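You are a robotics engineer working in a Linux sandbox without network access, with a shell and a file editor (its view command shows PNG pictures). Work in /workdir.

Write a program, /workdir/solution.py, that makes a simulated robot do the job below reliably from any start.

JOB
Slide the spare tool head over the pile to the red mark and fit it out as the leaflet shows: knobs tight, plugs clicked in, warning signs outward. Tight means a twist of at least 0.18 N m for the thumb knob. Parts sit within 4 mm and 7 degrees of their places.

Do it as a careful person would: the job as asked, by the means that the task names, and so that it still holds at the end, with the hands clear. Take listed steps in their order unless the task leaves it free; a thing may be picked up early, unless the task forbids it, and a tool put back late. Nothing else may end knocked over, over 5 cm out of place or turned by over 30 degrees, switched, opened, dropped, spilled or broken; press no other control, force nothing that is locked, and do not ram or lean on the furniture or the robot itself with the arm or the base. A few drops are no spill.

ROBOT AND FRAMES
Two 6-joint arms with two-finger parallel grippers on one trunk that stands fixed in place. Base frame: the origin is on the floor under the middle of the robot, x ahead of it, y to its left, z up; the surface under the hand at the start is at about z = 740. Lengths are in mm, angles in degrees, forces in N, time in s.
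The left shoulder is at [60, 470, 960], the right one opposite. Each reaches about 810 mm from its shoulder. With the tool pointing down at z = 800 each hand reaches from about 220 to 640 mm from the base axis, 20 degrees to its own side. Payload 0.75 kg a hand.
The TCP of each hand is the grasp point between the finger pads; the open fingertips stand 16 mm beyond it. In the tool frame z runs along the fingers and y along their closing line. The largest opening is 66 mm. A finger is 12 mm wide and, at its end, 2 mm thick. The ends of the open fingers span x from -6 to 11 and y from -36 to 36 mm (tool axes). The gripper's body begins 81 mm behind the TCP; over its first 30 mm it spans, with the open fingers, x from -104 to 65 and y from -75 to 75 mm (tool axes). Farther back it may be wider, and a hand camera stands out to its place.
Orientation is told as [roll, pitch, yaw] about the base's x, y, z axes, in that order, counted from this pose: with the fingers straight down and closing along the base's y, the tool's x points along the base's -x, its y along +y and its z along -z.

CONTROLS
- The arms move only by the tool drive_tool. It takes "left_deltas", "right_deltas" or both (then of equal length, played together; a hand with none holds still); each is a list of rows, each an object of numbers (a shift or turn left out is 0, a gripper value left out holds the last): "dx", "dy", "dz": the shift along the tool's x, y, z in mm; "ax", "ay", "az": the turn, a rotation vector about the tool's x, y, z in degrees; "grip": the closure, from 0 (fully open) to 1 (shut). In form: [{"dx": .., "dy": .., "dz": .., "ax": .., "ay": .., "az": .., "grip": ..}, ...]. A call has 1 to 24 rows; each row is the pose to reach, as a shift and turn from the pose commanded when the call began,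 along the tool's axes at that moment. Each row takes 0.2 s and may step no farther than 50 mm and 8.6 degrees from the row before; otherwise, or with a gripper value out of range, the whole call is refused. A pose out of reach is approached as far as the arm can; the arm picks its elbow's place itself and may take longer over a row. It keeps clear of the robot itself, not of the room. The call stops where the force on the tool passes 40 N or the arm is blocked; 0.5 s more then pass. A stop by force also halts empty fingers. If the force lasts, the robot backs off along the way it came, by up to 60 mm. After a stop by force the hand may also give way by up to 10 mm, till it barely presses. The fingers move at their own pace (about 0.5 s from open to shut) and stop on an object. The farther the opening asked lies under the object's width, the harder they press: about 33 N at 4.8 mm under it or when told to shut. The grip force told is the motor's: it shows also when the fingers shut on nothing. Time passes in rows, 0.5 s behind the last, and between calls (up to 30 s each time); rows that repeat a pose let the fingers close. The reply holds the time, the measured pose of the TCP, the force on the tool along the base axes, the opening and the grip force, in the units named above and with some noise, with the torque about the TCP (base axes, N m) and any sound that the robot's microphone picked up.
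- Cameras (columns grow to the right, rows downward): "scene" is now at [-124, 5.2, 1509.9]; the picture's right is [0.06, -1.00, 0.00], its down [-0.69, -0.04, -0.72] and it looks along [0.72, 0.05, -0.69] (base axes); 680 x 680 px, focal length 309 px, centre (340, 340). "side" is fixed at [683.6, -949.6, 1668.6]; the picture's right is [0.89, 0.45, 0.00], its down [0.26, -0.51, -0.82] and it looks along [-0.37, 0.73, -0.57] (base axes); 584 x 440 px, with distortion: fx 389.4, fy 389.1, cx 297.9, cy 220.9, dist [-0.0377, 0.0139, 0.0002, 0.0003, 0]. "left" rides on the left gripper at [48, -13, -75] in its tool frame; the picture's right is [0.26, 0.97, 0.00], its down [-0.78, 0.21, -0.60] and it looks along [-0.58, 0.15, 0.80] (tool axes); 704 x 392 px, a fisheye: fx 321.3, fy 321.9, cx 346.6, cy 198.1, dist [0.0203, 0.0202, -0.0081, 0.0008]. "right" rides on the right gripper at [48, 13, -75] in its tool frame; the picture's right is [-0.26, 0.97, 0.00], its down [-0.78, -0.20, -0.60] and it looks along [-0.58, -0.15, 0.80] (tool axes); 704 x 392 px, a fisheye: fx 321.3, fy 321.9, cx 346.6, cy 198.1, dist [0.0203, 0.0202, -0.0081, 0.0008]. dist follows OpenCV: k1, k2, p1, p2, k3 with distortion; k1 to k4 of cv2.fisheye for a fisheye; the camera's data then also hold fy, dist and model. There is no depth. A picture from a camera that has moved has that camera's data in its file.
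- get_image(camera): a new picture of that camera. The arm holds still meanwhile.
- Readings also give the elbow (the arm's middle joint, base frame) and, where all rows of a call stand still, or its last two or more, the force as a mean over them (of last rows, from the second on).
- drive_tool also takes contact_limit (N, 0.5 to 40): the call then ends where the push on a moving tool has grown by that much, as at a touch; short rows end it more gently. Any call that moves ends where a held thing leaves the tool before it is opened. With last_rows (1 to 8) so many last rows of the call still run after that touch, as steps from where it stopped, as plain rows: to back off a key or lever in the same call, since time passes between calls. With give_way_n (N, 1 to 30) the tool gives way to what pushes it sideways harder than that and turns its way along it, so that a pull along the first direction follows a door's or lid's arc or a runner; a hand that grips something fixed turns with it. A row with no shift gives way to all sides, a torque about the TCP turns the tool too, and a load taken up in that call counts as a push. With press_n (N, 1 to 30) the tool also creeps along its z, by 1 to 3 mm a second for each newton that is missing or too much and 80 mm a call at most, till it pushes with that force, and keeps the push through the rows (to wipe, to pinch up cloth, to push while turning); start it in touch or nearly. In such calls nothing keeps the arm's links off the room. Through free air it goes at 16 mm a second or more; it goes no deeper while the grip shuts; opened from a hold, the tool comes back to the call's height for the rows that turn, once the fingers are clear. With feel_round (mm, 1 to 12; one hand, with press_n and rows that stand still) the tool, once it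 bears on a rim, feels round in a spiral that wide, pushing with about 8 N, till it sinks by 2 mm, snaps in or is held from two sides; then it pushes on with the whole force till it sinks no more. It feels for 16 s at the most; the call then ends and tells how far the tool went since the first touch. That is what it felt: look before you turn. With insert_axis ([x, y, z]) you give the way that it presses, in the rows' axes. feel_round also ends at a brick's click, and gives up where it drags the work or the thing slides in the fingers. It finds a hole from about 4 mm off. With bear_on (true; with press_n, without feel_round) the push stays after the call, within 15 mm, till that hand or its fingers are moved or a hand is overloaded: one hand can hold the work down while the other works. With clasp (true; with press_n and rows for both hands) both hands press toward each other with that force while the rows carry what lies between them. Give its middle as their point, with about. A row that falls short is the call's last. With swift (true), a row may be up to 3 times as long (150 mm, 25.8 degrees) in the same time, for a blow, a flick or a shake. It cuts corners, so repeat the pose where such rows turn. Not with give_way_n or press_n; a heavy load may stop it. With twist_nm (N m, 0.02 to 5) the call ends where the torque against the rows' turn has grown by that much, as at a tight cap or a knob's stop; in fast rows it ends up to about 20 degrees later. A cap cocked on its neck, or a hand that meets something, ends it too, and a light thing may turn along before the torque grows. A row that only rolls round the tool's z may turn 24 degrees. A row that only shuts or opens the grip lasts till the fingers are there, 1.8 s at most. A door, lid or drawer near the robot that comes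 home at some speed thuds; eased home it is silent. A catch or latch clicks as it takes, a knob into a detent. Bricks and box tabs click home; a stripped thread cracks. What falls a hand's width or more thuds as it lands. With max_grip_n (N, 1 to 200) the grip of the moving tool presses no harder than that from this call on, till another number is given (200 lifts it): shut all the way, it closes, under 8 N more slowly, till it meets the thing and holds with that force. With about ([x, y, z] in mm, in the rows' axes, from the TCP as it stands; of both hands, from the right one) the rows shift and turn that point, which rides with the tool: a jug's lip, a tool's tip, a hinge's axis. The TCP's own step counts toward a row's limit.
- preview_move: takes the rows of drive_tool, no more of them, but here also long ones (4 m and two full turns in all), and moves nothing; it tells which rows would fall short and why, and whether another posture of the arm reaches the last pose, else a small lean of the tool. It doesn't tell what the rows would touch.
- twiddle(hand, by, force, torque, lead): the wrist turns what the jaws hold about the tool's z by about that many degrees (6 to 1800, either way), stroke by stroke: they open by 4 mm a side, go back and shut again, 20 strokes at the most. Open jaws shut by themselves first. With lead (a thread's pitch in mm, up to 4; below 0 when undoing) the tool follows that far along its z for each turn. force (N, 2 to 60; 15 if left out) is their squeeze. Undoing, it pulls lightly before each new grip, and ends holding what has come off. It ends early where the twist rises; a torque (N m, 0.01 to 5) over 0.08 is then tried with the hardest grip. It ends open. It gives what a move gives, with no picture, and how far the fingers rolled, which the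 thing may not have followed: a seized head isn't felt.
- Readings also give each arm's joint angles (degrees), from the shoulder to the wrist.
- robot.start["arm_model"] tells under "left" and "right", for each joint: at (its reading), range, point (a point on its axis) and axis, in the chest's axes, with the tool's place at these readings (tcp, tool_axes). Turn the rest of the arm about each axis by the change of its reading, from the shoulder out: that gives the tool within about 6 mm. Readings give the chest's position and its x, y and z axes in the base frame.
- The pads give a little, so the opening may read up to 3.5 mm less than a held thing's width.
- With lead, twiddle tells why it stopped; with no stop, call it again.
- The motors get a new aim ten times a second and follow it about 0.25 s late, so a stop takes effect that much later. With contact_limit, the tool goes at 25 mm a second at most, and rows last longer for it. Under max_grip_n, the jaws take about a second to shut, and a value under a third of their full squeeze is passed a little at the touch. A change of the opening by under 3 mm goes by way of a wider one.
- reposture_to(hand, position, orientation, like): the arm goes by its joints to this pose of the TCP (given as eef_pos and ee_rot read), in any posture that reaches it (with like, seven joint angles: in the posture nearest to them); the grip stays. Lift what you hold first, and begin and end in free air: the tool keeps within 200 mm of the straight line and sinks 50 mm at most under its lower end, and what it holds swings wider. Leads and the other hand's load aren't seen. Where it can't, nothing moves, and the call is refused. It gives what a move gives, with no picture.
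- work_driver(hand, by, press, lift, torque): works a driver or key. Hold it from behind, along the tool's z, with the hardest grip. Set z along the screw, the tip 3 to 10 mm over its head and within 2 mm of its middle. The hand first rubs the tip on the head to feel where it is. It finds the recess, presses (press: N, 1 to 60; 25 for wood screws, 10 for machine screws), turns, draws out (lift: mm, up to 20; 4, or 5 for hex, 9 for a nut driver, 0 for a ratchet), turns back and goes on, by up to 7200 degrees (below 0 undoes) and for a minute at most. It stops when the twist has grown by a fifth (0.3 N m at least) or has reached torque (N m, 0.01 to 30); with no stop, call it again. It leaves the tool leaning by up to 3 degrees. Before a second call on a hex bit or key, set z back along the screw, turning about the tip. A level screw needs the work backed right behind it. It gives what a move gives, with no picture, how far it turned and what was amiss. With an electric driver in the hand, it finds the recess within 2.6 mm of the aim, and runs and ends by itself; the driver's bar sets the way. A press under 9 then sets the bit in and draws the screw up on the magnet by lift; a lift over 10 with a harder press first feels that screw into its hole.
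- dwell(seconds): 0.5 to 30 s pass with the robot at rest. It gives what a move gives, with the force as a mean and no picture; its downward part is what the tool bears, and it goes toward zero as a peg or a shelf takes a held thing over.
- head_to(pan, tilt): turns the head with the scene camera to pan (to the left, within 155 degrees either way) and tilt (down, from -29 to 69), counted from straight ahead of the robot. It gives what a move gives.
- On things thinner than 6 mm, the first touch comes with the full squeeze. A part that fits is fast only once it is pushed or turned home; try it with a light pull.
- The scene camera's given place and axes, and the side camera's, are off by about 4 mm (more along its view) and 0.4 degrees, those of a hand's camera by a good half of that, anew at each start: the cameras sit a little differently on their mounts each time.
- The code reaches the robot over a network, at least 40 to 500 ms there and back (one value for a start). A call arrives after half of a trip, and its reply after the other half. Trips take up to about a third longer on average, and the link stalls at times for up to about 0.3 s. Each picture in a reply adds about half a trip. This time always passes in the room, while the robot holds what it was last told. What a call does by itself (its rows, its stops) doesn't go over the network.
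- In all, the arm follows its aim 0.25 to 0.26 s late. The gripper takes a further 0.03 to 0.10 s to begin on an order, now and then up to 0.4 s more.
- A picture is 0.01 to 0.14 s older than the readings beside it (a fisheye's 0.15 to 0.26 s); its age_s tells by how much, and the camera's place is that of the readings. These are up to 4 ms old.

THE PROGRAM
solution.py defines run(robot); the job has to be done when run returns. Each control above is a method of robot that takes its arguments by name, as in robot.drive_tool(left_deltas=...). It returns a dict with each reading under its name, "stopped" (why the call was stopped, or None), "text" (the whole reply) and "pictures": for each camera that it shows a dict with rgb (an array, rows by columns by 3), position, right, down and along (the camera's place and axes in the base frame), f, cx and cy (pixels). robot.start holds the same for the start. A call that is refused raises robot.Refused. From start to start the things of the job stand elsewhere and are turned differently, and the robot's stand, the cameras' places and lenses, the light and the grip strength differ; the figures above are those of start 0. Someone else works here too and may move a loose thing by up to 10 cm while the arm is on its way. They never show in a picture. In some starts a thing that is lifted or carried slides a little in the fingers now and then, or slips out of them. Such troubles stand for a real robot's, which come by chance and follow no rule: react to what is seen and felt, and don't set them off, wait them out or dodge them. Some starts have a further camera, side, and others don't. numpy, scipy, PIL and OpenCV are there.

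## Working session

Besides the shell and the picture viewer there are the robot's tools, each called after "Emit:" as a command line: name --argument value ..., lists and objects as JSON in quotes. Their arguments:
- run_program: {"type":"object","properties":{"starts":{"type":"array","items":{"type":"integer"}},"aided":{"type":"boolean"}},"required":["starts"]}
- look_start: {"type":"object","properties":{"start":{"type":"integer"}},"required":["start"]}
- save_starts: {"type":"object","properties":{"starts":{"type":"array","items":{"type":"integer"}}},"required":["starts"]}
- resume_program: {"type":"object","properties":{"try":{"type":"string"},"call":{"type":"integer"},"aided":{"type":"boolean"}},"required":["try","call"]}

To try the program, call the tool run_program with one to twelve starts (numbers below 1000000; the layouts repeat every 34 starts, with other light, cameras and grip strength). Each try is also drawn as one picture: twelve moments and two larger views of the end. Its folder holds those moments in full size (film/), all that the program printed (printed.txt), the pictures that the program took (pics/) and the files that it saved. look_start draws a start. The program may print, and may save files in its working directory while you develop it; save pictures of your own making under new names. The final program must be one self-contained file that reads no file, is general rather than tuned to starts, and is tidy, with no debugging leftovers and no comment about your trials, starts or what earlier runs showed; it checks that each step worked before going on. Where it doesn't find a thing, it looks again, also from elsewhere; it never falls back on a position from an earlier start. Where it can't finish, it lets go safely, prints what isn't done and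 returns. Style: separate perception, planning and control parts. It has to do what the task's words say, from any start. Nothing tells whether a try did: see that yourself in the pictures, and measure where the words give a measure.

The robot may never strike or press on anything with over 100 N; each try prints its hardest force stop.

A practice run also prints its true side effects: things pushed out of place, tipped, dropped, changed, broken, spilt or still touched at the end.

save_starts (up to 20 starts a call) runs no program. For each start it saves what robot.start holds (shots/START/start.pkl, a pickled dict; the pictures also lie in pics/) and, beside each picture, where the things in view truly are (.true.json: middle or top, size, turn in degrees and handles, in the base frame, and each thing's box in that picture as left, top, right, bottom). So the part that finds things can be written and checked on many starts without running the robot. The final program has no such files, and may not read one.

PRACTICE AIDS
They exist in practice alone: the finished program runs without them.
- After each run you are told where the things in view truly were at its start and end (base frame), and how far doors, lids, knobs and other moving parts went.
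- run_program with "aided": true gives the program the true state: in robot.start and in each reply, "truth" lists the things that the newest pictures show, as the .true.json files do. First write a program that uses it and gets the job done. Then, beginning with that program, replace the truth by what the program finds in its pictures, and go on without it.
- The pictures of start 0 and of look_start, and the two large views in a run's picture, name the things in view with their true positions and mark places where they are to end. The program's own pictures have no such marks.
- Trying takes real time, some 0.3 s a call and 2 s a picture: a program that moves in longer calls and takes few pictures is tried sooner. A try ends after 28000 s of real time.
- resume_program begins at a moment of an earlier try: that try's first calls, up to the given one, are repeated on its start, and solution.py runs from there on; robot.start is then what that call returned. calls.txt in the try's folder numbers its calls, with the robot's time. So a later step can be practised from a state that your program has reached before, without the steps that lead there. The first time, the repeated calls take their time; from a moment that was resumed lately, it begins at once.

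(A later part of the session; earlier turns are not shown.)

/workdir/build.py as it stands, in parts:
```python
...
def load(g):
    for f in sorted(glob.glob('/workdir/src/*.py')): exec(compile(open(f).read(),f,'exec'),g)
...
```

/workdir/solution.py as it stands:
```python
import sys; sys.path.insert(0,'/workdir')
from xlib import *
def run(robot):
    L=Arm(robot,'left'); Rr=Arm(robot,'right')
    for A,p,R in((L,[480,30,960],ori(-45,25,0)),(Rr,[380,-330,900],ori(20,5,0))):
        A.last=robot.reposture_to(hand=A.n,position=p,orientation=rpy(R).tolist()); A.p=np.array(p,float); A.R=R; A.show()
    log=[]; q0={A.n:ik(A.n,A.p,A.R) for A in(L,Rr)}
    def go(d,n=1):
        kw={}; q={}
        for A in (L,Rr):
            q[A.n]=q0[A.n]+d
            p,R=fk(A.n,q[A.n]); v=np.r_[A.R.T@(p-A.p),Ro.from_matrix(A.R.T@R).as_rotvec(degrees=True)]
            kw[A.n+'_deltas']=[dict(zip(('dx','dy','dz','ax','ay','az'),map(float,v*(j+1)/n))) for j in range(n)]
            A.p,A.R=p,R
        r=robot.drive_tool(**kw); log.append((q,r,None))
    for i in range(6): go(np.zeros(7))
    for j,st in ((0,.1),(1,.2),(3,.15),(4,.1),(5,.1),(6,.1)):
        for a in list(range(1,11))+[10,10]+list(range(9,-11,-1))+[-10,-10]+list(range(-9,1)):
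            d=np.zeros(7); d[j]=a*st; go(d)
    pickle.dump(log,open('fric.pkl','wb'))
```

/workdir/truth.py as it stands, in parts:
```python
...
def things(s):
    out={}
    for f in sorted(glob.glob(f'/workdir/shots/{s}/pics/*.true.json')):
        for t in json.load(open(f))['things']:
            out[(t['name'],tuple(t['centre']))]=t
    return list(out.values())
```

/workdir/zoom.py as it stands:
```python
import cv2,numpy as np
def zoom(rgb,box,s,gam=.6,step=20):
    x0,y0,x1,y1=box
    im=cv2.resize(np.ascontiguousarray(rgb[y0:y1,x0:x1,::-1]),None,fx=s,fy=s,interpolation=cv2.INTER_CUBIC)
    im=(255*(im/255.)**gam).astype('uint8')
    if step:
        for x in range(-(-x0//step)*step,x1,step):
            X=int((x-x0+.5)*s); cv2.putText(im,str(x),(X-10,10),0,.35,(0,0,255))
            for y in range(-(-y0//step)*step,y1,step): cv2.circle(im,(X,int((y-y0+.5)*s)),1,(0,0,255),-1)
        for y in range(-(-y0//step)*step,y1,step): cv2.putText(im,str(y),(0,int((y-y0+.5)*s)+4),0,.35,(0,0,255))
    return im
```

```bash
cd /workdir; cat xlib.py dev.py truth.py build.py
```

```text
"""exploration helpers"""
import numpy as np, pickle, time, os, sys, json
from scipy.spatial.transform import Rotation as Ro
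R0=np.diag([-1.,1,-1])
def rot(rpy): return Ro.from_euler('xyz',rpy,degrees=True).as_matrix()@R0
def rpy(R): return Ro.from_matrix(R@R0).as_euler('xyz',degrees=True)
def rv(v): return Ro.from_rotvec(np.array(v,float),degrees=True).as_matrix()
def Rz(a): return rv([0,0,a])
def Ry(a): return rv([0,a,0])
def Rx(a): return rv([a,0,0])
SH={'left':np.array([60.,470,960]),'right':np.array([60.,-470,960])}
L1=np.hypot(300,60); A1=np.degrees(np.arctan2(60,300)); L2=300.; L3=199.7
def fk(side,q):
    sg=1 if side=='right' else -1
    R=Rz(sg*q[0])@Ry(q[1]); e=SH[side]+R@[60,0,300]
    R=R@Ry(q[3]); w=e+R@[0,0,300]
    R=R@Rz(sg*q[4])@Ry(q[5])@Rz(sg*q[6])
    return w+R@[0,0,L3],R
def ik(side,p,R):
    sg=1 if side=='right' else -1
    w=np.array(p)-L3*R[:,2]-SH[side]
    d=np.linalg.norm(w)
    if d>L1+L2: return None
    az=np.degrees(np.arctan2(w[1],w[0]))
    el=np.degrees(np.arctan2(np.hypot(w[0],w[1]),w[2]))
    a=np.degrees(np.arccos((L1*L1+d*d-L2*L2)/(2*L1*d))); b=180-np.degrees(np.arccos((L1*L1+L2*L2-d*d)/(2*L1*L2)))
    q1=el-a-A1; q3=b+A1
    M=(Rz(az)@Ry(q1+q3)).T@R
    e=Ro.from_matrix(M).as_euler('ZYZ',degrees=True)
    return np.array([sg*az,q1,0,q3,sg*e[0],e[1],sg*e[2]])
def azim(side,p): return np.degrees(np.arctan2(p[1]-SH[side][1],p[0]-SH[side][0]))
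def ori(az,tilt,spin=0):
    "tool leaning outward by tilt toward azimuth az, rolled by spin"
    return Rz(az)@Ry(-tilt)@Rz(spin)@R0
def wd(side,p,R): return np.linalg.norm(np.array(p)-L3*R[:,2]-SH[side])
class Arm:
    def __init__(s,robot,name):
        s.r=robot; s.n=name; s.last=robot.start; s.sync(); s.log=[]
    def meas(s): return np.array(s.last[s.n+'_eef_pos'],float),rot(s.last[s.n+'_ee_rot'])
    def sync(s): s.p,s.R=s.meas()
    def show(s,tag=''):
        l=s.last;n=s.n;p,R=s.meas()
        print(tag,n[0],'t',l['time_s'],'cmd',s.p.round(1),'err',(p-s.p).round(1),Ro.from_matrix(R@s.R.T).as_rotvec(degrees=True).round(1),'F',l[n+'_wrist_force'],'w',l[n+'_width'],l[n+'_finger_force'],l['stopped'] or '')
    def go(s,p,R=None,step=40,grip=None,hold=0,quiet=False,**kw):
        p=np.array(p,float); R=s.R if R is None else R
        if wd(s.n,p,R)>603: print('OUT OF REACH',p,wd(s.n,p,R)); return
        while True:
            d=s.R.T@(p-s.p); w=Ro.from_matrix(s.R.T@R).as_rotvec(degrees=True)
            n=int(max(1,np.ceil(np.linalg.norm(d)/step),np.ceil(np.linalg.norm(w)/8)))
            m=min(n,24-hold)
            rows=[dict(zip(('dx','dy','dz','ax','ay','az'),map(float,np.r_[d,w]*(i+1)/n))) for i in range(m)]
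            rows+=[dict(rows[-1]) for _ in range(hold)]
            if grip is not None:
                for r in rows: r['grip']=float(grip)
            s.last=s.r.drive_tool(**{s.n+'_deltas':rows},**kw)
            s.p=s.p+s.R@d*m/n; s.R=s.R@Ro.from_rotvec(w*m/n,degrees=True).as_matrix()
            if not quiet: s.show()
            if s.last['stopped']: s.sync(); break
            if m==n: break
    def pic(s,tag,cam=None):
        r=s.r.get_image(camera=cam or s.n); P=r['pictures'][cam or s.n]
        os.makedirs('cap',exist_ok=True)
        pickle.dump(dict(pic=P,state={k:v for k,v in s.last.items() if k!='pictures'},truth=r.get('truth'),side=s.n),open(f'cap/{tag}.pkl','wb'))
        import cv2; cv2.imwrite(f'cap/{tag}.png',P['rgb'][::-1,::-1,::-1] if 'dist' in P and P.get('model')=='fisheye' else P['rgb'][:,:,::-1])
        return P
CAM={'left':(np.array([48,-13,-75.]),np.array([-.58,.15,.8])),'right':(np.array([48,13,-75.]),np.array([-.58,-.15,.8]))}
def lookpose(side,target,R,dist,mix=0.5):
    "TCP place that puts target at dist from the camera, on the line between its axis and the TCP"
    c,a=CAM[side]; t=-c/np.linalg.norm(c); d=a*(1-mix)+t*mix; d/=np.linalg.norm(d)
    return np.array(target)-R@(c+d*dist)
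def lowest(p,R):
    pts=[[0,y,16] for y in(-36,36)]+[[x,y,z] for x in(-104,65) for y in(-75,75) for z in(-81,-111)]
    return min((p+R@q)[2] for q in pts)
import build,pickle,os,sys,time,glob,json
build.load(globals())
from zoom import zoom
from mont import mont
np.set_printoptions(suppress=True,precision=2,linewidth=170)
R0=np.diag([-1.,1,-1])
def cap(f):
    d=pickle.load(open(f,'rb')); v=View(d['pic']); v.state=d['state']; v.side=d['side']; v.truth=d.get('truth'); v.width=v.state[v.side+'_width']
    v.tool=pose(v.state[v.side+'_eef_pos'],Rotation.from_euler('xyz',v.state[v.side+'_ee_rot'],degrees=True).as_matrix()@R0)
    v.mount=inverse(v.tool)@v.read_pose; v.name=os.path.basename(f)[:-4]
    return v
def overlay(v,sets,box=(0,0,704,392),s=2,gam=.7,flip=True,step=0):
    box=[int(b) for b in box]; box=[max(box[0],0),max(box[1],0),min(box[2],704),min(box[3],392)]
    im=zoom(v.rgb,box,s,gam,step)
    for P,c in zip(sets,[(0,255,0),(255,0,255),(0,0,255),(255,255,0),(0,255,255)]*9):
        for u in (v.project(P) if P.shape[-1]==3 else P): cv2.circle(im,tuple(((u-box[:2]+.5)*s*16-8).astype(int)),int(12 if s<3 else 16),c,-1,cv2.LINE_AA,4)
    return np.ascontiguousarray(im[::-1,::-1]) if flip else im
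def around(v,P,m=15):
    u=v.project(P); return (*(u.min(0)-m),*(u.max(0)+m))
def sheet(ims,dst='v/a.png',cols=2): mont(ims,dst,cols,1,1)
import json,glob
def things(s):
    out={}
    for f in sorted(glob.glob(f'/workdir/shots/{s}/pics/*.true.json')):
        for t in json.load(open(f))['things']:
            out[(t['name'],tuple(t['centre']))]=t
    return list(out.values())
import glob,sys
def source(): return ''.join(open(f).read() for f in sorted(glob.glob('/workdir/src/*.py')))
def load(g):
    for f in sorted(glob.glob('/workdir/src/*.py')): exec(compile(open(f).read(),f,'exec'),g)
if __name__=='__main__':
    s=source()
    for f in sys.argv[1:]: s+='\n'+open(f).read()
    open('/workdir/solution.py','w').write(s.rstrip('\n')+'\n'); print(len(s.split('\n')),'lines')
```

```bash
cd /workdir; cat pba.py fixfit.py mont.py zoom.py plot.py crop.py; ls runs runs/004_start6/cap | head -150; ls start0/pics
```

```text
"parametric edge bundle adjustment"
from dev import *
def allpts(things,eye):
    P=[];T=[]
    for b,w in things:
        p,t=b.outline(apply(inverse(w),eye)); P.append(apply(w,p)); T.append(t@w[:3,:3].T)
    return np.vstack(P),np.vstack(T)
def pba(model,P,views,fixed=(),reaches=(8,6,4,3,2,1.5,1.5),sig=8,campri=(8,8,8,3,3,3),screens=None):
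    names=[k for k in P if k not in fixed]; P=dict(P); n=len(names); start=dict(P)
    for reach in reaches:
        kinds={getattr(v,'key',0) for v in views}
        M={k:model(P,k) for k in kinds}; dM={k:[model({**P,a:P[a]+1e-3},k) for a in names] for k in kinds}
        N=n+6*len(views); rows=[]
        for i,v in enumerate(views):
            key=getattr(v,'key',0); th=M[key]; p,t=allpts(th,v.eye)
            keep=v.shows(v.project(p))&(np.abs((unit(p-v.eye)*t).sum(1))<.97)&~hidden(v.eye,p,th,-.15)&~hidden(v.eye,p,fingers_at(v.pose@inverse(v.mount),v.width)+(screens(v) if screens else []),3)
            if keep.sum()<5: continue
            uv,nr=edge_normals(v,p[keep],t[keep]); off,w=nearest_edges(v,uv,nr,reach)
            pull=np.stack([((v.project(p[keep]+.1*a)-uv)*nr).sum(1)*10 for a in np.eye(3)],1)
            J=np.zeros((len(uv),N))
            for j in range(n):
                q=allpts(dM[key][j],v.eye)[0]
                if q.shape==p.shape:
                    d=(q-p)[keep]*1e3; d[np.abs(d).max(1)>30]=0; J[:,j]=(d*pull).sum(1)
            J[:,n+6*i:n+6*i+6]=-np.c_[pull,np.radians(np.cross(p[keep]-v.eye,pull))]
            rows.append((J,off,w)); v.pts=p[keep]; v.sup=np.mean(w*(np.abs(off)<1))
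        J,off,w=[np.concatenate(a) for a in zip(*rows)]
        pri=np.r_[np.full(n,sig),np.tile(campri,len(views))]**-2.; x=np.zeros(N)
        x0=np.r_[[P[a]-start[a] for a in names],np.zeros(N-n)]
        for _ in range(5):
            tr=w/(1+((off-J@x)/(.45*reach))**2)**2; A=J.T@(J*tr[:,None])+np.diag(pri); x=np.linalg.solve(A,J.T@(tr*off)-pri*x0)
        for j,a in enumerate(names): P[a]+=x[j]
        for i,v in enumerate(views): v.pose=nudged(v.pose,x[n+6*i:n+6*i+6],v.eye)
    sd=np.sqrt(np.diag(np.linalg.inv(A)))
    print(', '.join(f'{a}={P[a]:.1f}'+('?' if sd[j]>.6 else '') for j,a in enumerate(names)))
    print('support',' '.join(f'{v.name}:{getattr(v,"sup",0):.2f}' for v in views))
    return P
from pba import *
P0=dict(pf=-68,pb=16,pw=137,pt=838,pu=826,bx=-7.5,by=73,br=13,ix=-9,iy=24,ir=10,nx=-56.5,ny=21.7,nr=4.5,sx=-15,sy=121,sa=4.5,sb=10.5,tx=-58,ty=84,tr=3,tt=854,
 kf=18,kb=78,kw=53,kt=850,vx=46,vy=-29.5,vr=4.5,hx=46,hy=29.5,hr=12,h0=862,h1=886,cx=-35,ca=7,c0=39,c1=51,ct=852,
 bf=-83,bb=100,bw=195,bt=750,lf=-60,lb=55,lw=165,lt=780,of=15,ob=100,o0=170,o1=184,ot=843,rf=82,rb=104,rw=184,rt=846,ys=0,
 qf=-20,qb=98,q0=-405,q1=-265,qt=760, gx=5,gy=-290,gz=814,ga=9,gb=13,g0=792,ux=75,uy=-335,ua=45,ub=1.5,ut=788,gd=90)
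def model(P,key=0):
    g=type('o',(),P); H=Body(5)
    H.box((g.pf,g.pb),(-g.pw,g.pw),(g.pu,g.pt),'')
    H.box((g.kf,g.kb),(-g.kw,g.kw),(g.pt-4,g.kt),'',edges=False).rectangle((g.kf,g.kb),(-g.kw,g.kw),g.kt)
    for s in(1,-1):
        H.circle(g.bx,s*g.by,g.pt,g.br).circle(g.ix,s*g.iy,g.pt,g.ir).circle(g.nx,s*g.ny,g.pt,g.nr).rectangle((g.sx-g.sa,g.sx+g.sa),(s*g.sy-g.sb,s*g.sy+g.sb),g.pt)
        H.lathe([(g.pt,g.tt,g.tr,g.tr,'')],g.tx,s*g.ty)
        H.box((g.cx-g.ca,g.cx+g.ca),(s*g.c0,s*g.c1),(g.pt,g.ct),'')
    H.circle(g.vx,g.vy,g.kt,g.vr).lathe([(g.h0,g.h1,g.hr,g.hr,'')],g.hx,g.hy)
    F=Body(9)
    F.box((g.bf,g.bb),(-g.bw,g.bw),(740,g.bt),'').box((g.lf,g.lb),(-g.lw,g.lw),(g.bt,g.lt),'').box((g.rf,g.rb),(-g.rw,g.rw),(g.ot,g.rt),'')
    for s in(1,-1): F.box((g.of,g.ob),(s*g.o0,s*g.o1),(g.bt,g.ot),'')
    return [(H,pose((440,20,0))),(F,pose((440,g.ys,0)))]
if __name__=='__main__':
    D=pickle.load(open('ba0.pkl','rb')); V=[]
    for k in D:
        v=cap(f'runs/004_start6/cap/{k}.pkl'); v.pose=nudged(v.pose,D[k],v.eye); V.append(v)
    P={k:v for k,v in P0.items() if k[0] not in 'qgu'}
    P=pba(model,P,V,fixed=('bt','pt','vx'),reaches=(8,8,6,6,4,3,2,1.5,1.5))
    pickle.dump((P,{v.name:v.pose for v in V}),open('fix1.pkl','wb'))
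    sheet([overlay(v,[v.pts],(40,30,680,392),1.4) for v in V if v.name in('h3','h9','h15','h18')])
import sys,cv2,numpy as np
def mont(files,dst,cols=2,s=1.0,gam=0.75,box=None):
    ims=[]
    for f in files:
        im=cv2.imread(f) if isinstance(f,str) else f
        if box: im=im[box[1]:box[3],box[0]:box[2]]
        im=(255*(im/255.)**gam).astype('uint8')
        if s!=1: im=cv2.resize(im,None,fx=s,fy=s,interpolation=cv2.INTER_CUBIC if s>1 else cv2.INTER_AREA)
        im=np.ascontiguousarray(im)
        if isinstance(f,str): cv2.putText(im,f.split('/')[-1][:-4],(5,18),0,0.6,(0,255,0),1)
        ims.append(im)
    h=max(i.shape[0] for i in ims); w=max(i.shape[1] for i in ims)
    ims=[cv2.copyMakeBorder(i,0,h-i.shape[0],0,w-i.shape[1],0) for i in ims]
    while len(ims)%cols: ims.append(np.zeros_like(ims[0]))
    cv2.imwrite(dst,np.vstack([np.hstack(ims[i:i+cols]) for i in range(0,len(ims),cols)]))
if __name__=='__main__':
    mont(sys.argv[4:],sys.argv[1],int(sys.argv[2]),float(sys.argv[3]))
import cv2,numpy as np
def zoom(rgb,box,s,gam=.6,step=20):
    x0,y0,x1,y1=box
    im=cv2.resize(np.ascontiguousarray(rgb[y0:y1,x0:x1,::-1]),None,fx=s,fy=s,interpolation=cv2.INTER_CUBIC)
    im=(255*(im/255.)**gam).astype('uint8')
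    if step:
        for x in range(-(-x0//step)*step,x1,step):
            X=int((x-x0+.5)*s); cv2.putText(im,str(x),(X-10,10),0,.35,(0,0,255))
            for y in range(-(-y0//step)*step,y1,step): cv2.circle(im,(X,int((y-y0+.5)*s)),1,(0,0,255),-1)
        for y in range(-(-y0//step)*step,y1,step): cv2.putText(im,str(y),(0,int((y-y0+.5)*s)+4),0,.35,(0,0,255))
    return im
import cv2,numpy as np
def plot(series,w=520,h=260,title='',line=False):
    im=np.full((h,w,3),255,np.uint8); X=np.concatenate([s[0] for s in series]); Y=np.concatenate([s[1] for s in series])
    x0,x1,y0,y1=X.min(),X.max()+1e-9,Y.min(),Y.max()+1e-9
    P=lambda x,y:(int(45+(x-x0)/(x1-x0)*(w-55)),int(h-20-(y-y0)/(y1-y0)*(h-40)))
    if x0<0<x1: cv2.line(im,P(0,y0),P(0,y1),(200,200,200))
    if y0<0<y1: cv2.line(im,P(x0,0),P(x1,0),(200,200,200))
    for (x,y),c in zip(series,[(200,0,0),(0,0,220),(0,150,0),(0,0,0),(200,0,200),(0,160,160)]):
        for i in range(len(x)):
            cv2.circle(im,P(x[i],y[i]),2,c,-1)
            if line and i: cv2.line(im,P(x[i-1],y[i-1]),P(x[i],y[i]),c)
    for t,p in((f'{y1:.2f}',(0,25)),(f'{y0:.2f}',(0,h-20)),(f'{x0:.2f}',(40,h-4)),(f'{x1:.2f}',(w-50,h-4)),(title,(w//3,12))): cv2.putText(im,t,p,0,.4,(0,0,0))
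    return im
def grid(ims,cols,dst):
    while len(ims)%cols: ims.append(np.zeros_like(ims[0]))
    cv2.imwrite(dst,np.vstack([np.hstack(ims[i:i+cols]) for i in range(0,len(ims),cols)]))
import sys, cv2
def crop(src, box, s, dst, gamma=1.0):
    import numpy as np
    im = cv2.imread(src)
    x0,y0,x1,y1 = box
    c = im[y0:y1, x0:x1]
    c = cv2.resize(c, None, fx=s, fy=s, interpolation=cv2.INTER_CUBIC)
    if gamma!=1: c = (255*(c/255.)**gamma).astype('uint8')
    cv2.imwrite(dst, c)
if __name__=='__main__':
    a=sys.argv
    crop(a[1], list(map(int,a[2:6])), float(a[6]), a[7], float(a[8]) if len(a)>8 else 1)
runs:
002_start0
003_start18
004_start6
005_start0
006_start6

runs/004_start6/cap:
bn0.pkl
bn0.png
bn1.pkl
bn1.png
bn2.pkl
bn2.png
fs0.pkl
fs0.png
fs1.pkl
fs1.png
fs2.pkl
fs2.png
h10.pkl
h10.png
h11.pkl
h11.png
h15.pkl
h15.png
h16.pkl
h16.png
h18.pkl
h18.png
h19.pkl
h19.png
h20.pkl
h20.png
h3.pkl
h3.png
h4.pkl
h4.png
h9.pkl
h9.png
leaf00.pkl
leaf00.png
leaf01.pkl
leaf01.png
leaf10.pkl
leaf10.png
leaf11.pkl
leaf11.png
leaf20.pkl
leaf20.png
leaf21.pkl
leaf21.png
ls0.pkl
ls0.png
ls1.pkl
ls1.png
ls2.pkl
ls2.png
ls20.pkl
ls20.png
ls21.pkl
ls21.png
ls22.pkl
ls22.png
rg0.pkl
rg0.png
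rg1.pkl
rg1.png
rg2.pkl
rg2.png
rg3.pkl
rg3.png
rg4.pkl
rg4.png
rg5.pkl
rg5.png
sg0.pkl
sg0.png
sg1.pkl
sg1.png
sg2.pkl
sg2.png
sg3.pkl
sg3.png
sg4.pkl
sg4.png
sg5.pkl
sg5.png
ss0.pkl
ss0.png
ss1.pkl
ss1.png
ss2.pkl
ss2.png
ss3.pkl
ss3.png
ss4.pkl
ss4.png
ss5.pkl
ss5.png
tk0.pkl
tk0.png
tk1.pkl
tk1.png
tk2.pkl
tk2.png
tk3.pkl
tk3.png
tk4.pkl
tk4.png
tk5.pkl
tk5.png
vv0.pkl
vv0.png
vv1.pkl
vv1.png
000_left.json
000_left.png
000_right.json
000_right.png
000_scene.json
000_scene.png
000_side.json
000_side.png
```

View /workdir/start0/pics/000_scene.png

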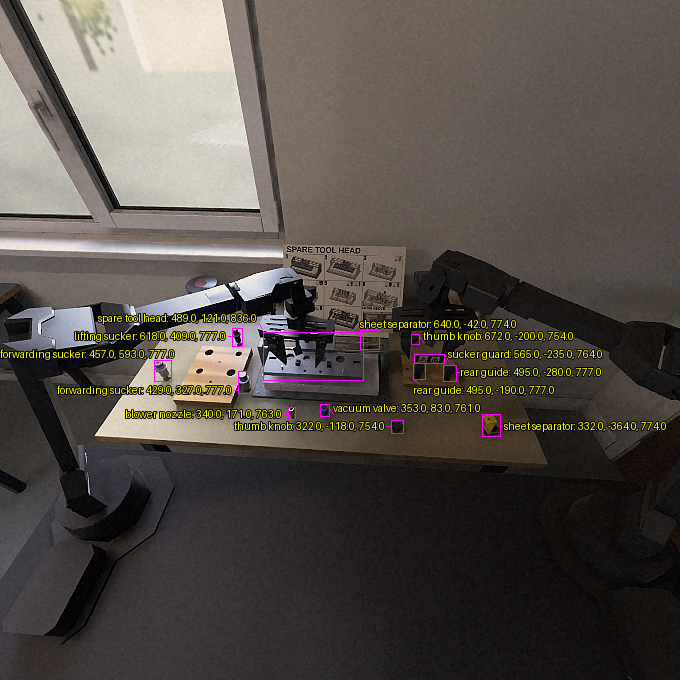

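View /workdir/start0/pics/000_side.png

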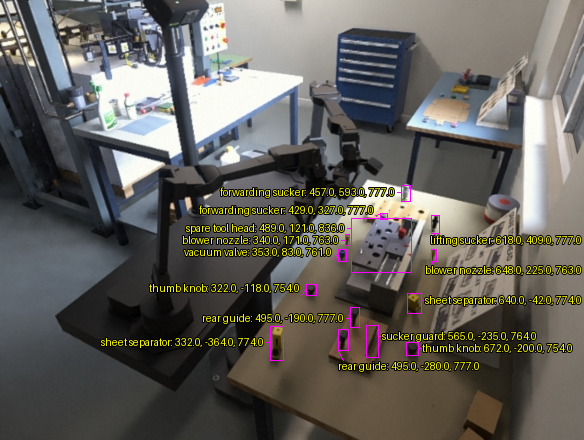

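```bash
cd /workdir; python mont.py v/a.png 2 1 runs/004_start6/cap/{h3,h9,h15,h18,fs1,ls1}.png; python mont.py v/b.png 2 1 runs/004_start6/cap/{bn1,vv1,ss1,ss4,tk1,rg1,sg1,sg4}.png
```

```text
(no output)
```

View /workdir/v/a.png

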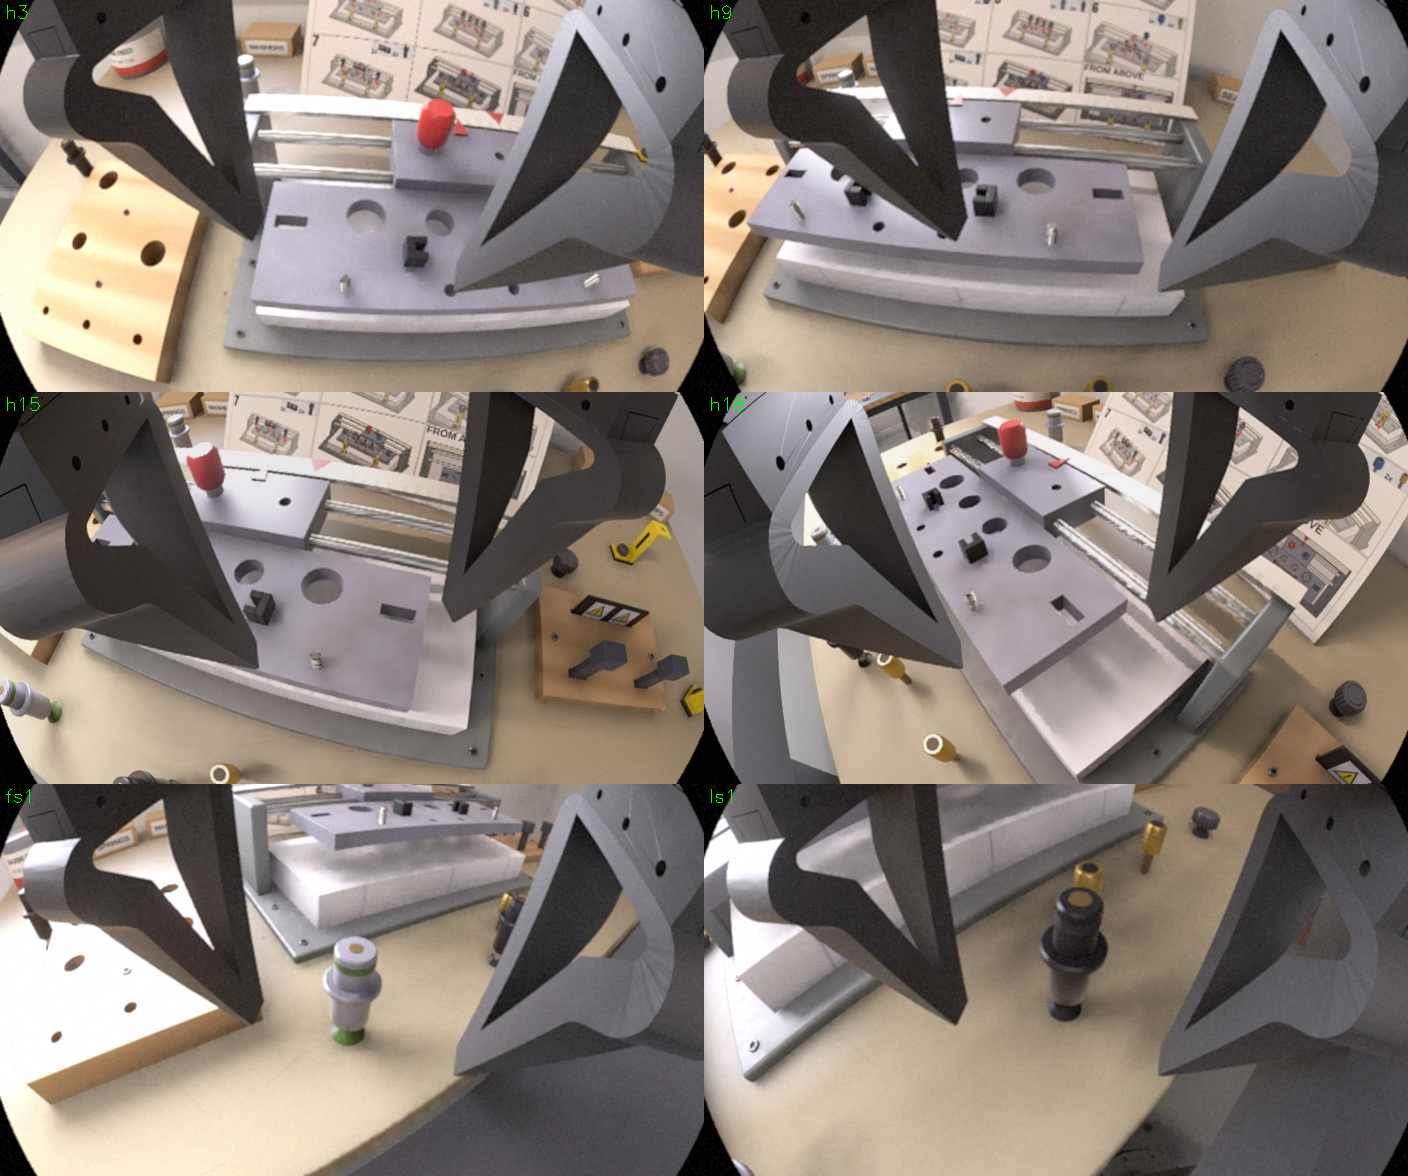

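View /workdir/v/b.png

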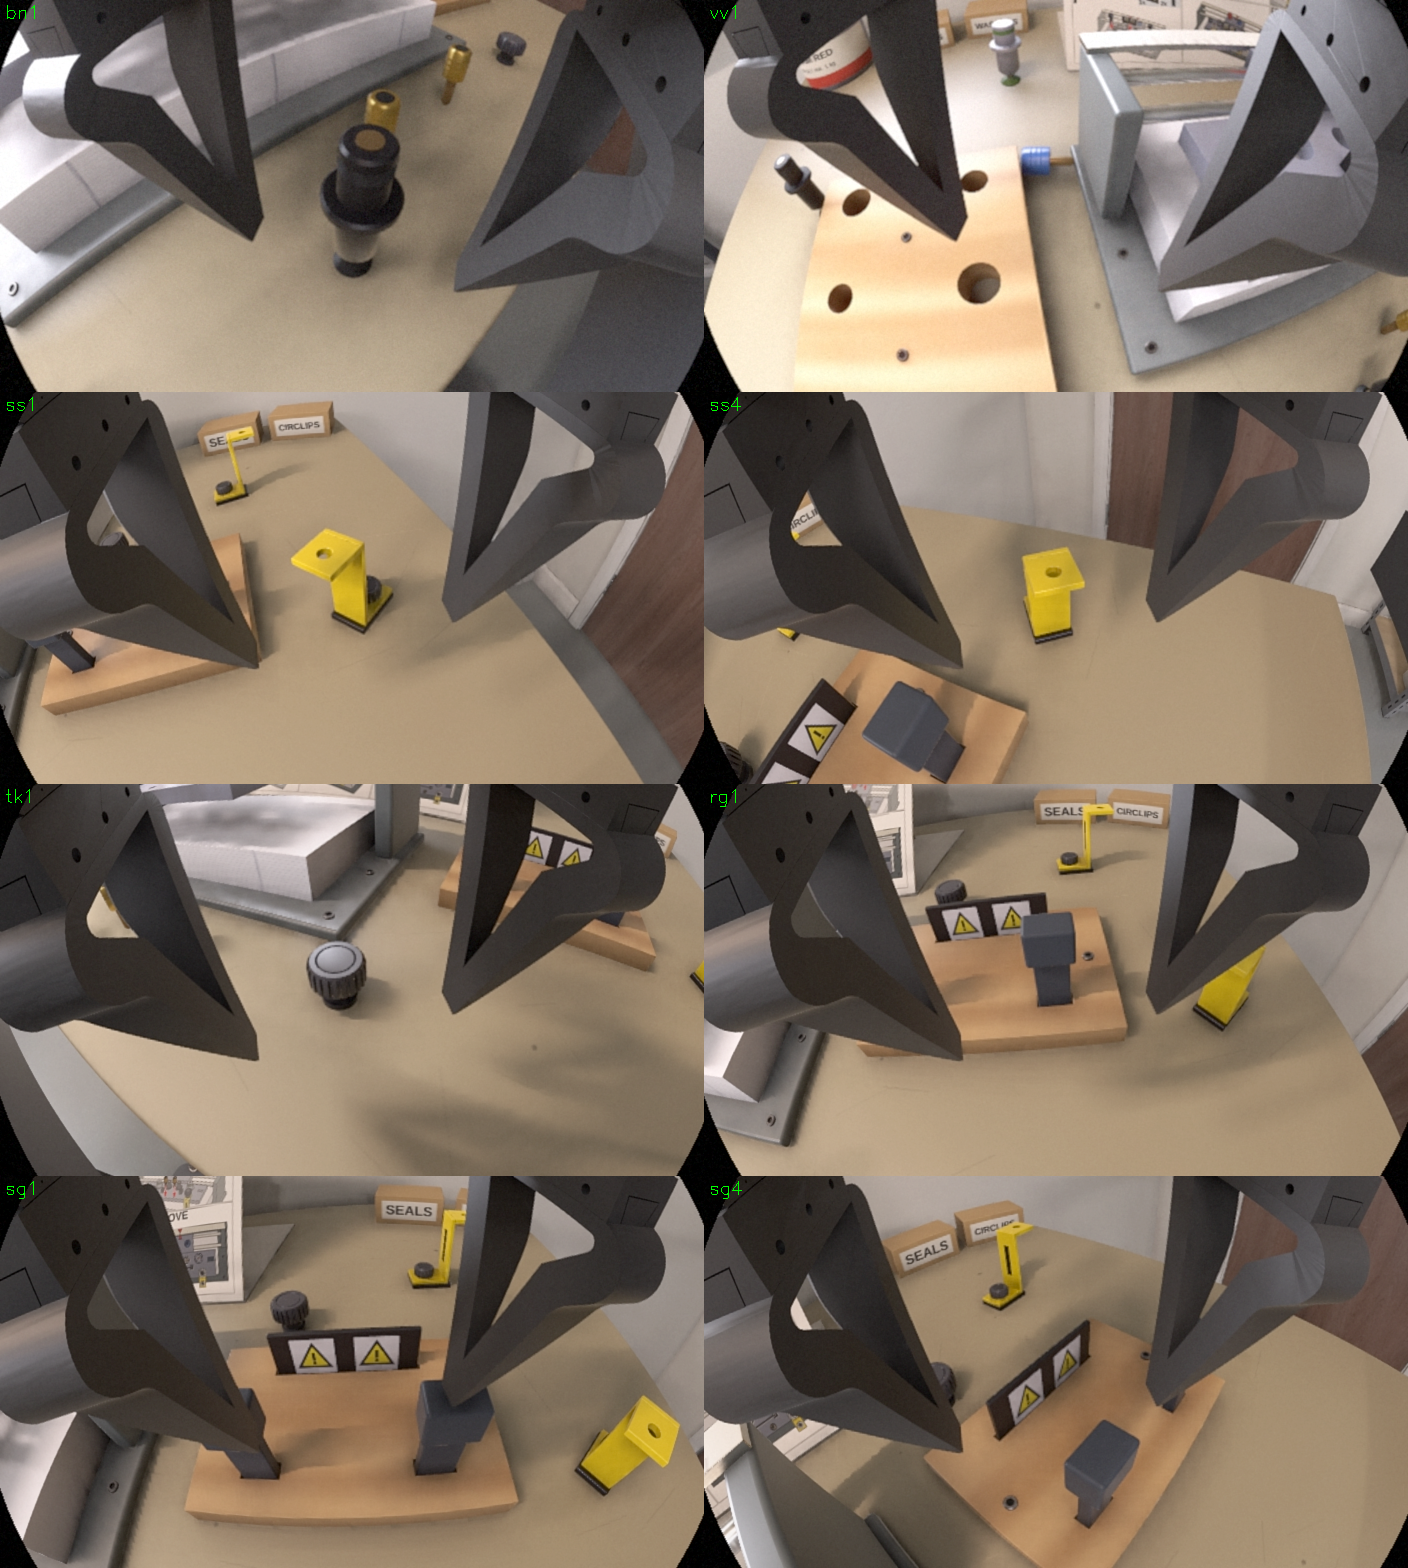

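```bash
cd /workdir; cat > lay.py <<'E'
from truth import *
ab={'forwarding sucker':'fs','lifting sucker':'ls','blower nozzle':'bn','vacuum valve':'vv','sheet separator':'ss','thumb knob':'tk','rear guide':'rg','sucker guard':'sg','spare tool head':'H'}
if __name__=='__main__':
  for s in range(20):
    T=things(s); 
    h=[t for t in T if t['name']=='spare tool head']
    print(s,'H',h[0]['centre'] if h else None,' '.join(f"{ab.get(t['name'],t['name'])}({t['centre'][0]:.0f},{t['centre'][1]:.0f}"+(f",z{t['centre'][2]:.0f}" if t['name'] in('blower nozzle','vacuum valve') and t['centre'][2] not in(763,761) else '')+")" for t in sorted(T,key=lambda t:t['name']) if t['name'] not in('spare tool head','rear guide','sucker guard')))
E
python lay.py; python - <<'E'
import json
print(json.dumps(json.load(open('/workdir/shots/5/pics/000_scene.true.json')))[:2500])
E
```

```text
0 H [489.0, 121.0, 836.0] bn(340,171) bn(648,225) fs(457,593) fs(429,327) ls(757,316) ls(618,409) ss(640,-42) ss(332,-364) tk(672,-200) tk(322,-118) vv(353,83)
1 H [539.0, -29.0, 836.0] bn(691,335) bn(335,101) fs(350,215) fs(627,178) ls(356,448) ls(740,158) ss(364,-24) ss(374,-178) tk(419,-272) tk(423,-454) vv(408,139)
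2 H [489.0, 21.0, 836.0] bn(639,370) bn(346,505) fs(615,179) fs(638,244) ls(466,233) ls(350,179) ss(328,-16) ss(296,-174) tk(727,-327) tk(352,-73) vv(306,332)
3 H [489.0, 121.0, 836.0] bn(718,262) bn(662,303) fs(361,309) fs(300,419) leaflet(768,8) ls(617,461) ls(349,248) ss(550,-385) ss(615,-229) tk(375,-34) tk(336,-92) vv(289,121)
4 H [539.0, -29.0, 836.0] bn(376,122) bn(401,161) fs(659,39) fs(670,148) ls(325,169) ls(366,325) ss(422,-469) ss(450,-267) tk(516,-578) tk(379,-306) vv(450,179)
5 H [489.0, 71.0, 836.0] bn(353,314,z766) bn(308,0) fs(498,494) fs(345,112) ls(299,357) ls(418,281) ss(299,-279) ss(414,-366) tk(361,9) tk(342,-57) vv(695,489)
6 H [439.0, 21.0, 836.0] bn(303,-14) bn(310,-101) fs(666,248) fs(271,203) ls(517,438) ls(268,38) ss(432,-484) ss(641,-423) tk(313,-225) tk(579,-290) vv(522,226,z752)
7 H [539.0, 21.0, 836.0] bn(663,425) bn(441,96) fs(696,164) fs(388,65) ls(489,215) ls(655,328) ss(680,-130) ss(477,-479) tk(699,-195) tk(471,-272) vv(390,378)
8 H [489.0, -179.0, 836.0] bn(356,-70) bn(315,-275) fs(614,278) fs(298,-55) ls(406,293) ls(626,181) ss(335,-521) ss(330,-361) tk(569,-415) tk(654,-360) vv(345,-114)
9 H [489.0, 21.0, 836.0] bn(353,117) bn(552,235) fs(351,36) fs(468,472) ls(349,322) ls(459,225) ss(377,-347) ss(641,-362) tk(340,-139) tk(327,-402) vv(294,272)
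10 H [489.0, 21.0, 836.0] bn(291,268) bn(391,182) fs(534,221) fs(455,494) ls(322,340) ls(332,148) ss(514,-511) ss(333,-161) tk(640,-373) tk(396,-297) vv(330,-21)
11 H [589.0, 71.0, 836.0] bn(750,507) bn(730,169) fs(421,265) fs(622,498) ls(434,166) ls(739,266) ss(418,2) ss(452,-328) tk(474,-189) tk(545,-348) vv(587,263)
12 H [589.0, 71.0, 836.0] bn(450,524) bn(421,298) fs(713,109) fs(387,-25) ls(407,382) ls(532,486) ss(413,-278) tk(449,-440) tk(430,-110) vv(740,262)
13 H [489.0, -29.0, 836.0] bn(331,61) bn(352,102) fs(395,427) fs(351,156) ls(293,377) ls(555,176) ss(339,-30) ss(355,-292) tk(326,-423) tk(341,-549) vv(608,186)
14 H [489.0, 121.0, 836.0] bn(329,481) bn(619,245) fs(675,372) fs(291,427) ls(341,324) ls(376,599) ss(345,-55) ss(419,-232) tk(275,-98) tk(622,-208) vv(673,470)
15 H [489.0, -79.0, 836.0] bn(307,77) bn(385,386) fs(305,275) fs(313,-21) ls(628,290) ls(489,124) ss(347,-92) ss(605,-334) tk(353,-541) tk(333,-252) vv(319,117)
16 H [489.0, -29.0, 836.0] bn(388,99) bn(587,239,z766) fs(699,341) fs(418,463) ls(306,371) ls(302,207) ss(315,-2) ss(519,-271) tk(312,-227) tk(321,-300) vv(696,291)
17 H [489.0, 21.0, 836.0] bn(353,362,z766) bn(356,85) fs(599,274) fs(383,5) ls(323,139) ls(377,204) ss(642,-274) ss(295,-420) tk(299,-274) tk(386,-365) vv(477,186,z771)
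18 H [489.0, 21.0, 836.0] bn(316,48) bn(282,386) fs(708,284) fs(311,329) leaflet(725,-84) ls(418,214) ls(543,525) ss(356,-193) ss(323,-45) tk(396,-285) tk(312,-249) vv(293,155)
19 H [489.0, -79.0, 836.0] bn(591,368) bn(281,322) fs(501,128) fs(667,134) ls(335,-117) ls(291,129) ss(621,-290) ss(368,-393) tk(354,-267) tk(457,-606) vv(290,230)
{"time_s": 0.0, "things": [{"name": "lifting sucker", "centre": [299.0, 357.0, 777.0], "size": [28.0, 28.0, 74.0], "yaw": 145.0, "tilt": 0, "foot_top_z": [740.0, 814.0], "box": [474, 355, 482, 368]}, {"name": "forwarding sucker", "centre": [498.0, 494.0, 777.0], "size": [34.0, 34.0, 74.0], "yaw": 68.0, "tilt": 0, "foot_top_z": [740.0, 814.0], "box": [535, 344, 546, 360]}, {"name": "sheet separator", "centre": [299.0, -279.0, 774.0], "size": [26.0, 58.0, 69.0], "yaw": 179.0, "tilt": 0, "foot_top_z": [740.0, 809.0], "box": [419, 510, 432, 526]}, {"name": "rear guide", "centre": [495.0, -240.0, 777.0], "size": [26.0, 18.0, 74.0], "yaw": -90.0, "tilt": 0, "foot_top_z": [740.0, 814.0], "box": [493, 518, 504, 536]}, {"name": "lifting sucker", "centre": [418.0, 281.0, 777.0], "size": [28.0, 28.0, 74.0], "yaw": 129.0, "tilt": 0, "foot_top_z": [740.0, 814.0], "box": [503, 380, 512, 393]}, {"name": "forwarding sucker", "centre": [345.0, 112.0, 777.0], "size": [34.0, 34.0, 74.0], "yaw": 133.0, "tilt": 0, "foot_top_z": [740.0, 814.0], "box": [468, 409, 480, 428]}, {"name": "sheet separator", "centre": [414.0, -366.0, 774.0], "size": [26.0, 58.0, 69.0], "yaw": 106.0, "tilt": 0, "foot_top_z": [740.0, 809.0], "box": [448, 548, 467, 570]}, {"name": "rear guide", "centre": [495.0, -330.0, 777.0], "size": [26.0, 18.0, 74.0], "yaw": -90.0, "tilt": 0, "foot_top_z": [740.0, 814.0], "box": [486, 546, 497, 565]}, {"name": "sucker guard", "centre": [565.0, -285.0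, 764.0], "size": [90.0, 4.0, 48.0], "yaw": -90.0, "tilt": 0, "foot_top_z": [740.0, 788.0], "box": [513, 536, 524, 571]}, {"name": "blower nozzle", "centre": [353.0, 314.0, 766.0], "size": [16.0, 16.0, 46.0], "yaw": -137.0, "tilt": 7, "foot_top_z": [742.0, 791.0], "box": [487, 372, 492, 383]}, {"name": "thumb knob", "centre": [361.0, 9.0, 754.0], "size": [30.0, 29.0, 28.0], "yaw": 88.0, "tilt": 0, "foot_top_z": [740.0, 768.0], "handles": [[361.0, 9.0, 762.0]], "box": [465, 443, 475, 454]}, {"name": "blower nozzle", "centre": [308.0, 0.0, 763.0], "size": [16.0, 16.0, 46.0], "yaw": -47.0, "tilt": 0, "foot_top_z": [740.0, 787.0], "box": [451, 438, 457, 449]}, {"name": "thumb knob", "centre": [342.0, -57.0, 754.0], "size": [30.0, 29.0, 28.0], "yaw": 171.0, "tilt": 0, "foot_top_z": [740.0, 768.0], "handles": [[342.0, -57.0, 762.0]], "box": [454, 457, 464, 469]}, {"name": "vacuum valve", "centre": [695.0, 489.0, 761.0], "size": [24.0, 24.0, 42.0], "yaw": 121.0, "tilt": 0, "foot_top_z": [740.0, 783.0], "box": [592, 366, 601, 377
```

```bash
cd /workdir; ls runs/003_start18/cap; python - <<'E'
import pickle
d=pickle.load(open('/workdir/shots/0/start.pkl','rb'))
print({k:v for k,v in d.items() if k not in('pictures','text')})
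E
```

```text
leaf0.pkl
leaf0.png
leaf1.pkl
leaf1.png
leaf2.pkl
leaf2.png
leaf3.pkl
leaf3.png
leaf4.pkl
leaf4.png
leaf5.pkl
leaf5.png
leaf6.pkl
leaf6.png
leaf7.pkl
leaf7.png
leaf8.pkl
leaf8.png
{'stopped': None, 'time_s': 0.0, 'left_eef_pos': [331.8, 124.8, 1001.8], 'left_ee_rot': [0.5, 0.4, 0.0], 'left_wrist_force': [0.3, 0.0, 0.4], 'left_moment': [-0.04, 0.0, -0.01], 'left_width': 65.9, 'left_finger_force': 0.1, 'left_joint angles': [51.8, 16.6, 0.0, 78.9, 0.0, 85.1, 51.7], 'left_elbow': [148.2, 357.9, 1230.1], 'right_eef_pos': [324.1, -142.4, 1049.2], 'right_ee_rot': [-0.5, 0.5, 0.0], 'right_wrist_force': [0.5, -0.3, 0.7], 'right_moment': [0.03, -0.05, 0.02], 'right_width': 65.9, 'right_finger_force': 0.0, 'right_joint angles': [51.1, 12.5, 0.0, 75.7, 0.1, 92.5, 51.0], 'right_elbow': [136.9, -373.9, 1240.2], 'chest position': [0.0, 0.0, 960.0], 'chest axes': [[1.0, 0.0, 0.0], [0.0, 1.0, 0.0], [0.0, 0.0, 1.0]], 'head pan, tilt': [3.6, 43.8], 'arm_model': {'left': {'at': [51.78, 16.62, 0.0, 78.93, 0.04, 85.11, 51.7], 'range': [[-175.0, 175.0], [-104.0, 70.0], [0.0, 0.0], [2.0, 178.0], [-175.0, 175.0], [-105.0, 126.0], [-175.0, 175.0]], 'point': [[60.0, 470.0, -48.0], [60.0, 470.0, 0.0], [60.0, 470.0, 0.0], [148.4, 357.7, 270.4], [271.6, 201.4, 251.1], [333.2, 123.2, 241.4], [332.4, 124.1, 136.7]], 'axis': [[0.0, 0.0, -1.0], [0.7856, 0.6187, 0.0], [0.0, 0.0, 0.0], [0.7856, 0.6187, 0.0], [-0.6158, 0.7819, 0.0967], [0.7856, 0.6188, -0.0006], [0.0076, -0.0087, 0.9999]], 'slides': [False, False, False, False, False, False, False], 'tcp': [331.7, 124.9, 41.7], 'tool_axes': [[-1.0, 0.0006, 0.0068], [0.0006, 1.0, 0.0087], [-0.0068, 0.0087, -0.9999]]}, 'right': {'at': [51.1, 12.54, 0.0, 75.72, 0.09, 92.49, 51.02], 'range': [[-175.0, 175.0], [-104.0, 70.0], [0.0, 0.0], [2.0, 178.0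], [-175.0, 175.0], [-105.0, 126.0], [-175.0, 175.0]], 'point': [[60.0, -470.0, -48.1], [60.0, -470.0, 0.0], [60.0, -470.0, 0.0], [137.4, -374.1, 279.9], [262.9, -218.5, 286.0], [325.7, -140.7, 289.0], [324.7, -141.6, 184.3]], 'axis': [[0.0, 0.0, 1.0], [-0.7783, 0.6279, 0.0], [0.0, 0.0, 0.0], [-0.7783, 0.6279, 0.0], [0.6276, 0.7779, 0.0304], [-0.7783, 0.6279, 0.0015], [-0.0093, -0.0092, -0.9999]], 'slides': [False, False, False, False, False, False, False], 'tcp': [323.9, -142.5, 89.3], 'tool_axes': [[-1.0, -0.0006, 0.0086], [-0.0007, 1.0, -0.0092], [-0.0086, -0.0092, -0.9999]]}}}
```

```bash
cd /workdir; python mont.py v/a.png 2 1.2 runs/003_start18/cap/leaf{1,3,5,7}.png runs/004_start6/cap/leaf{10,21}.png
```

```text
(no output)
```

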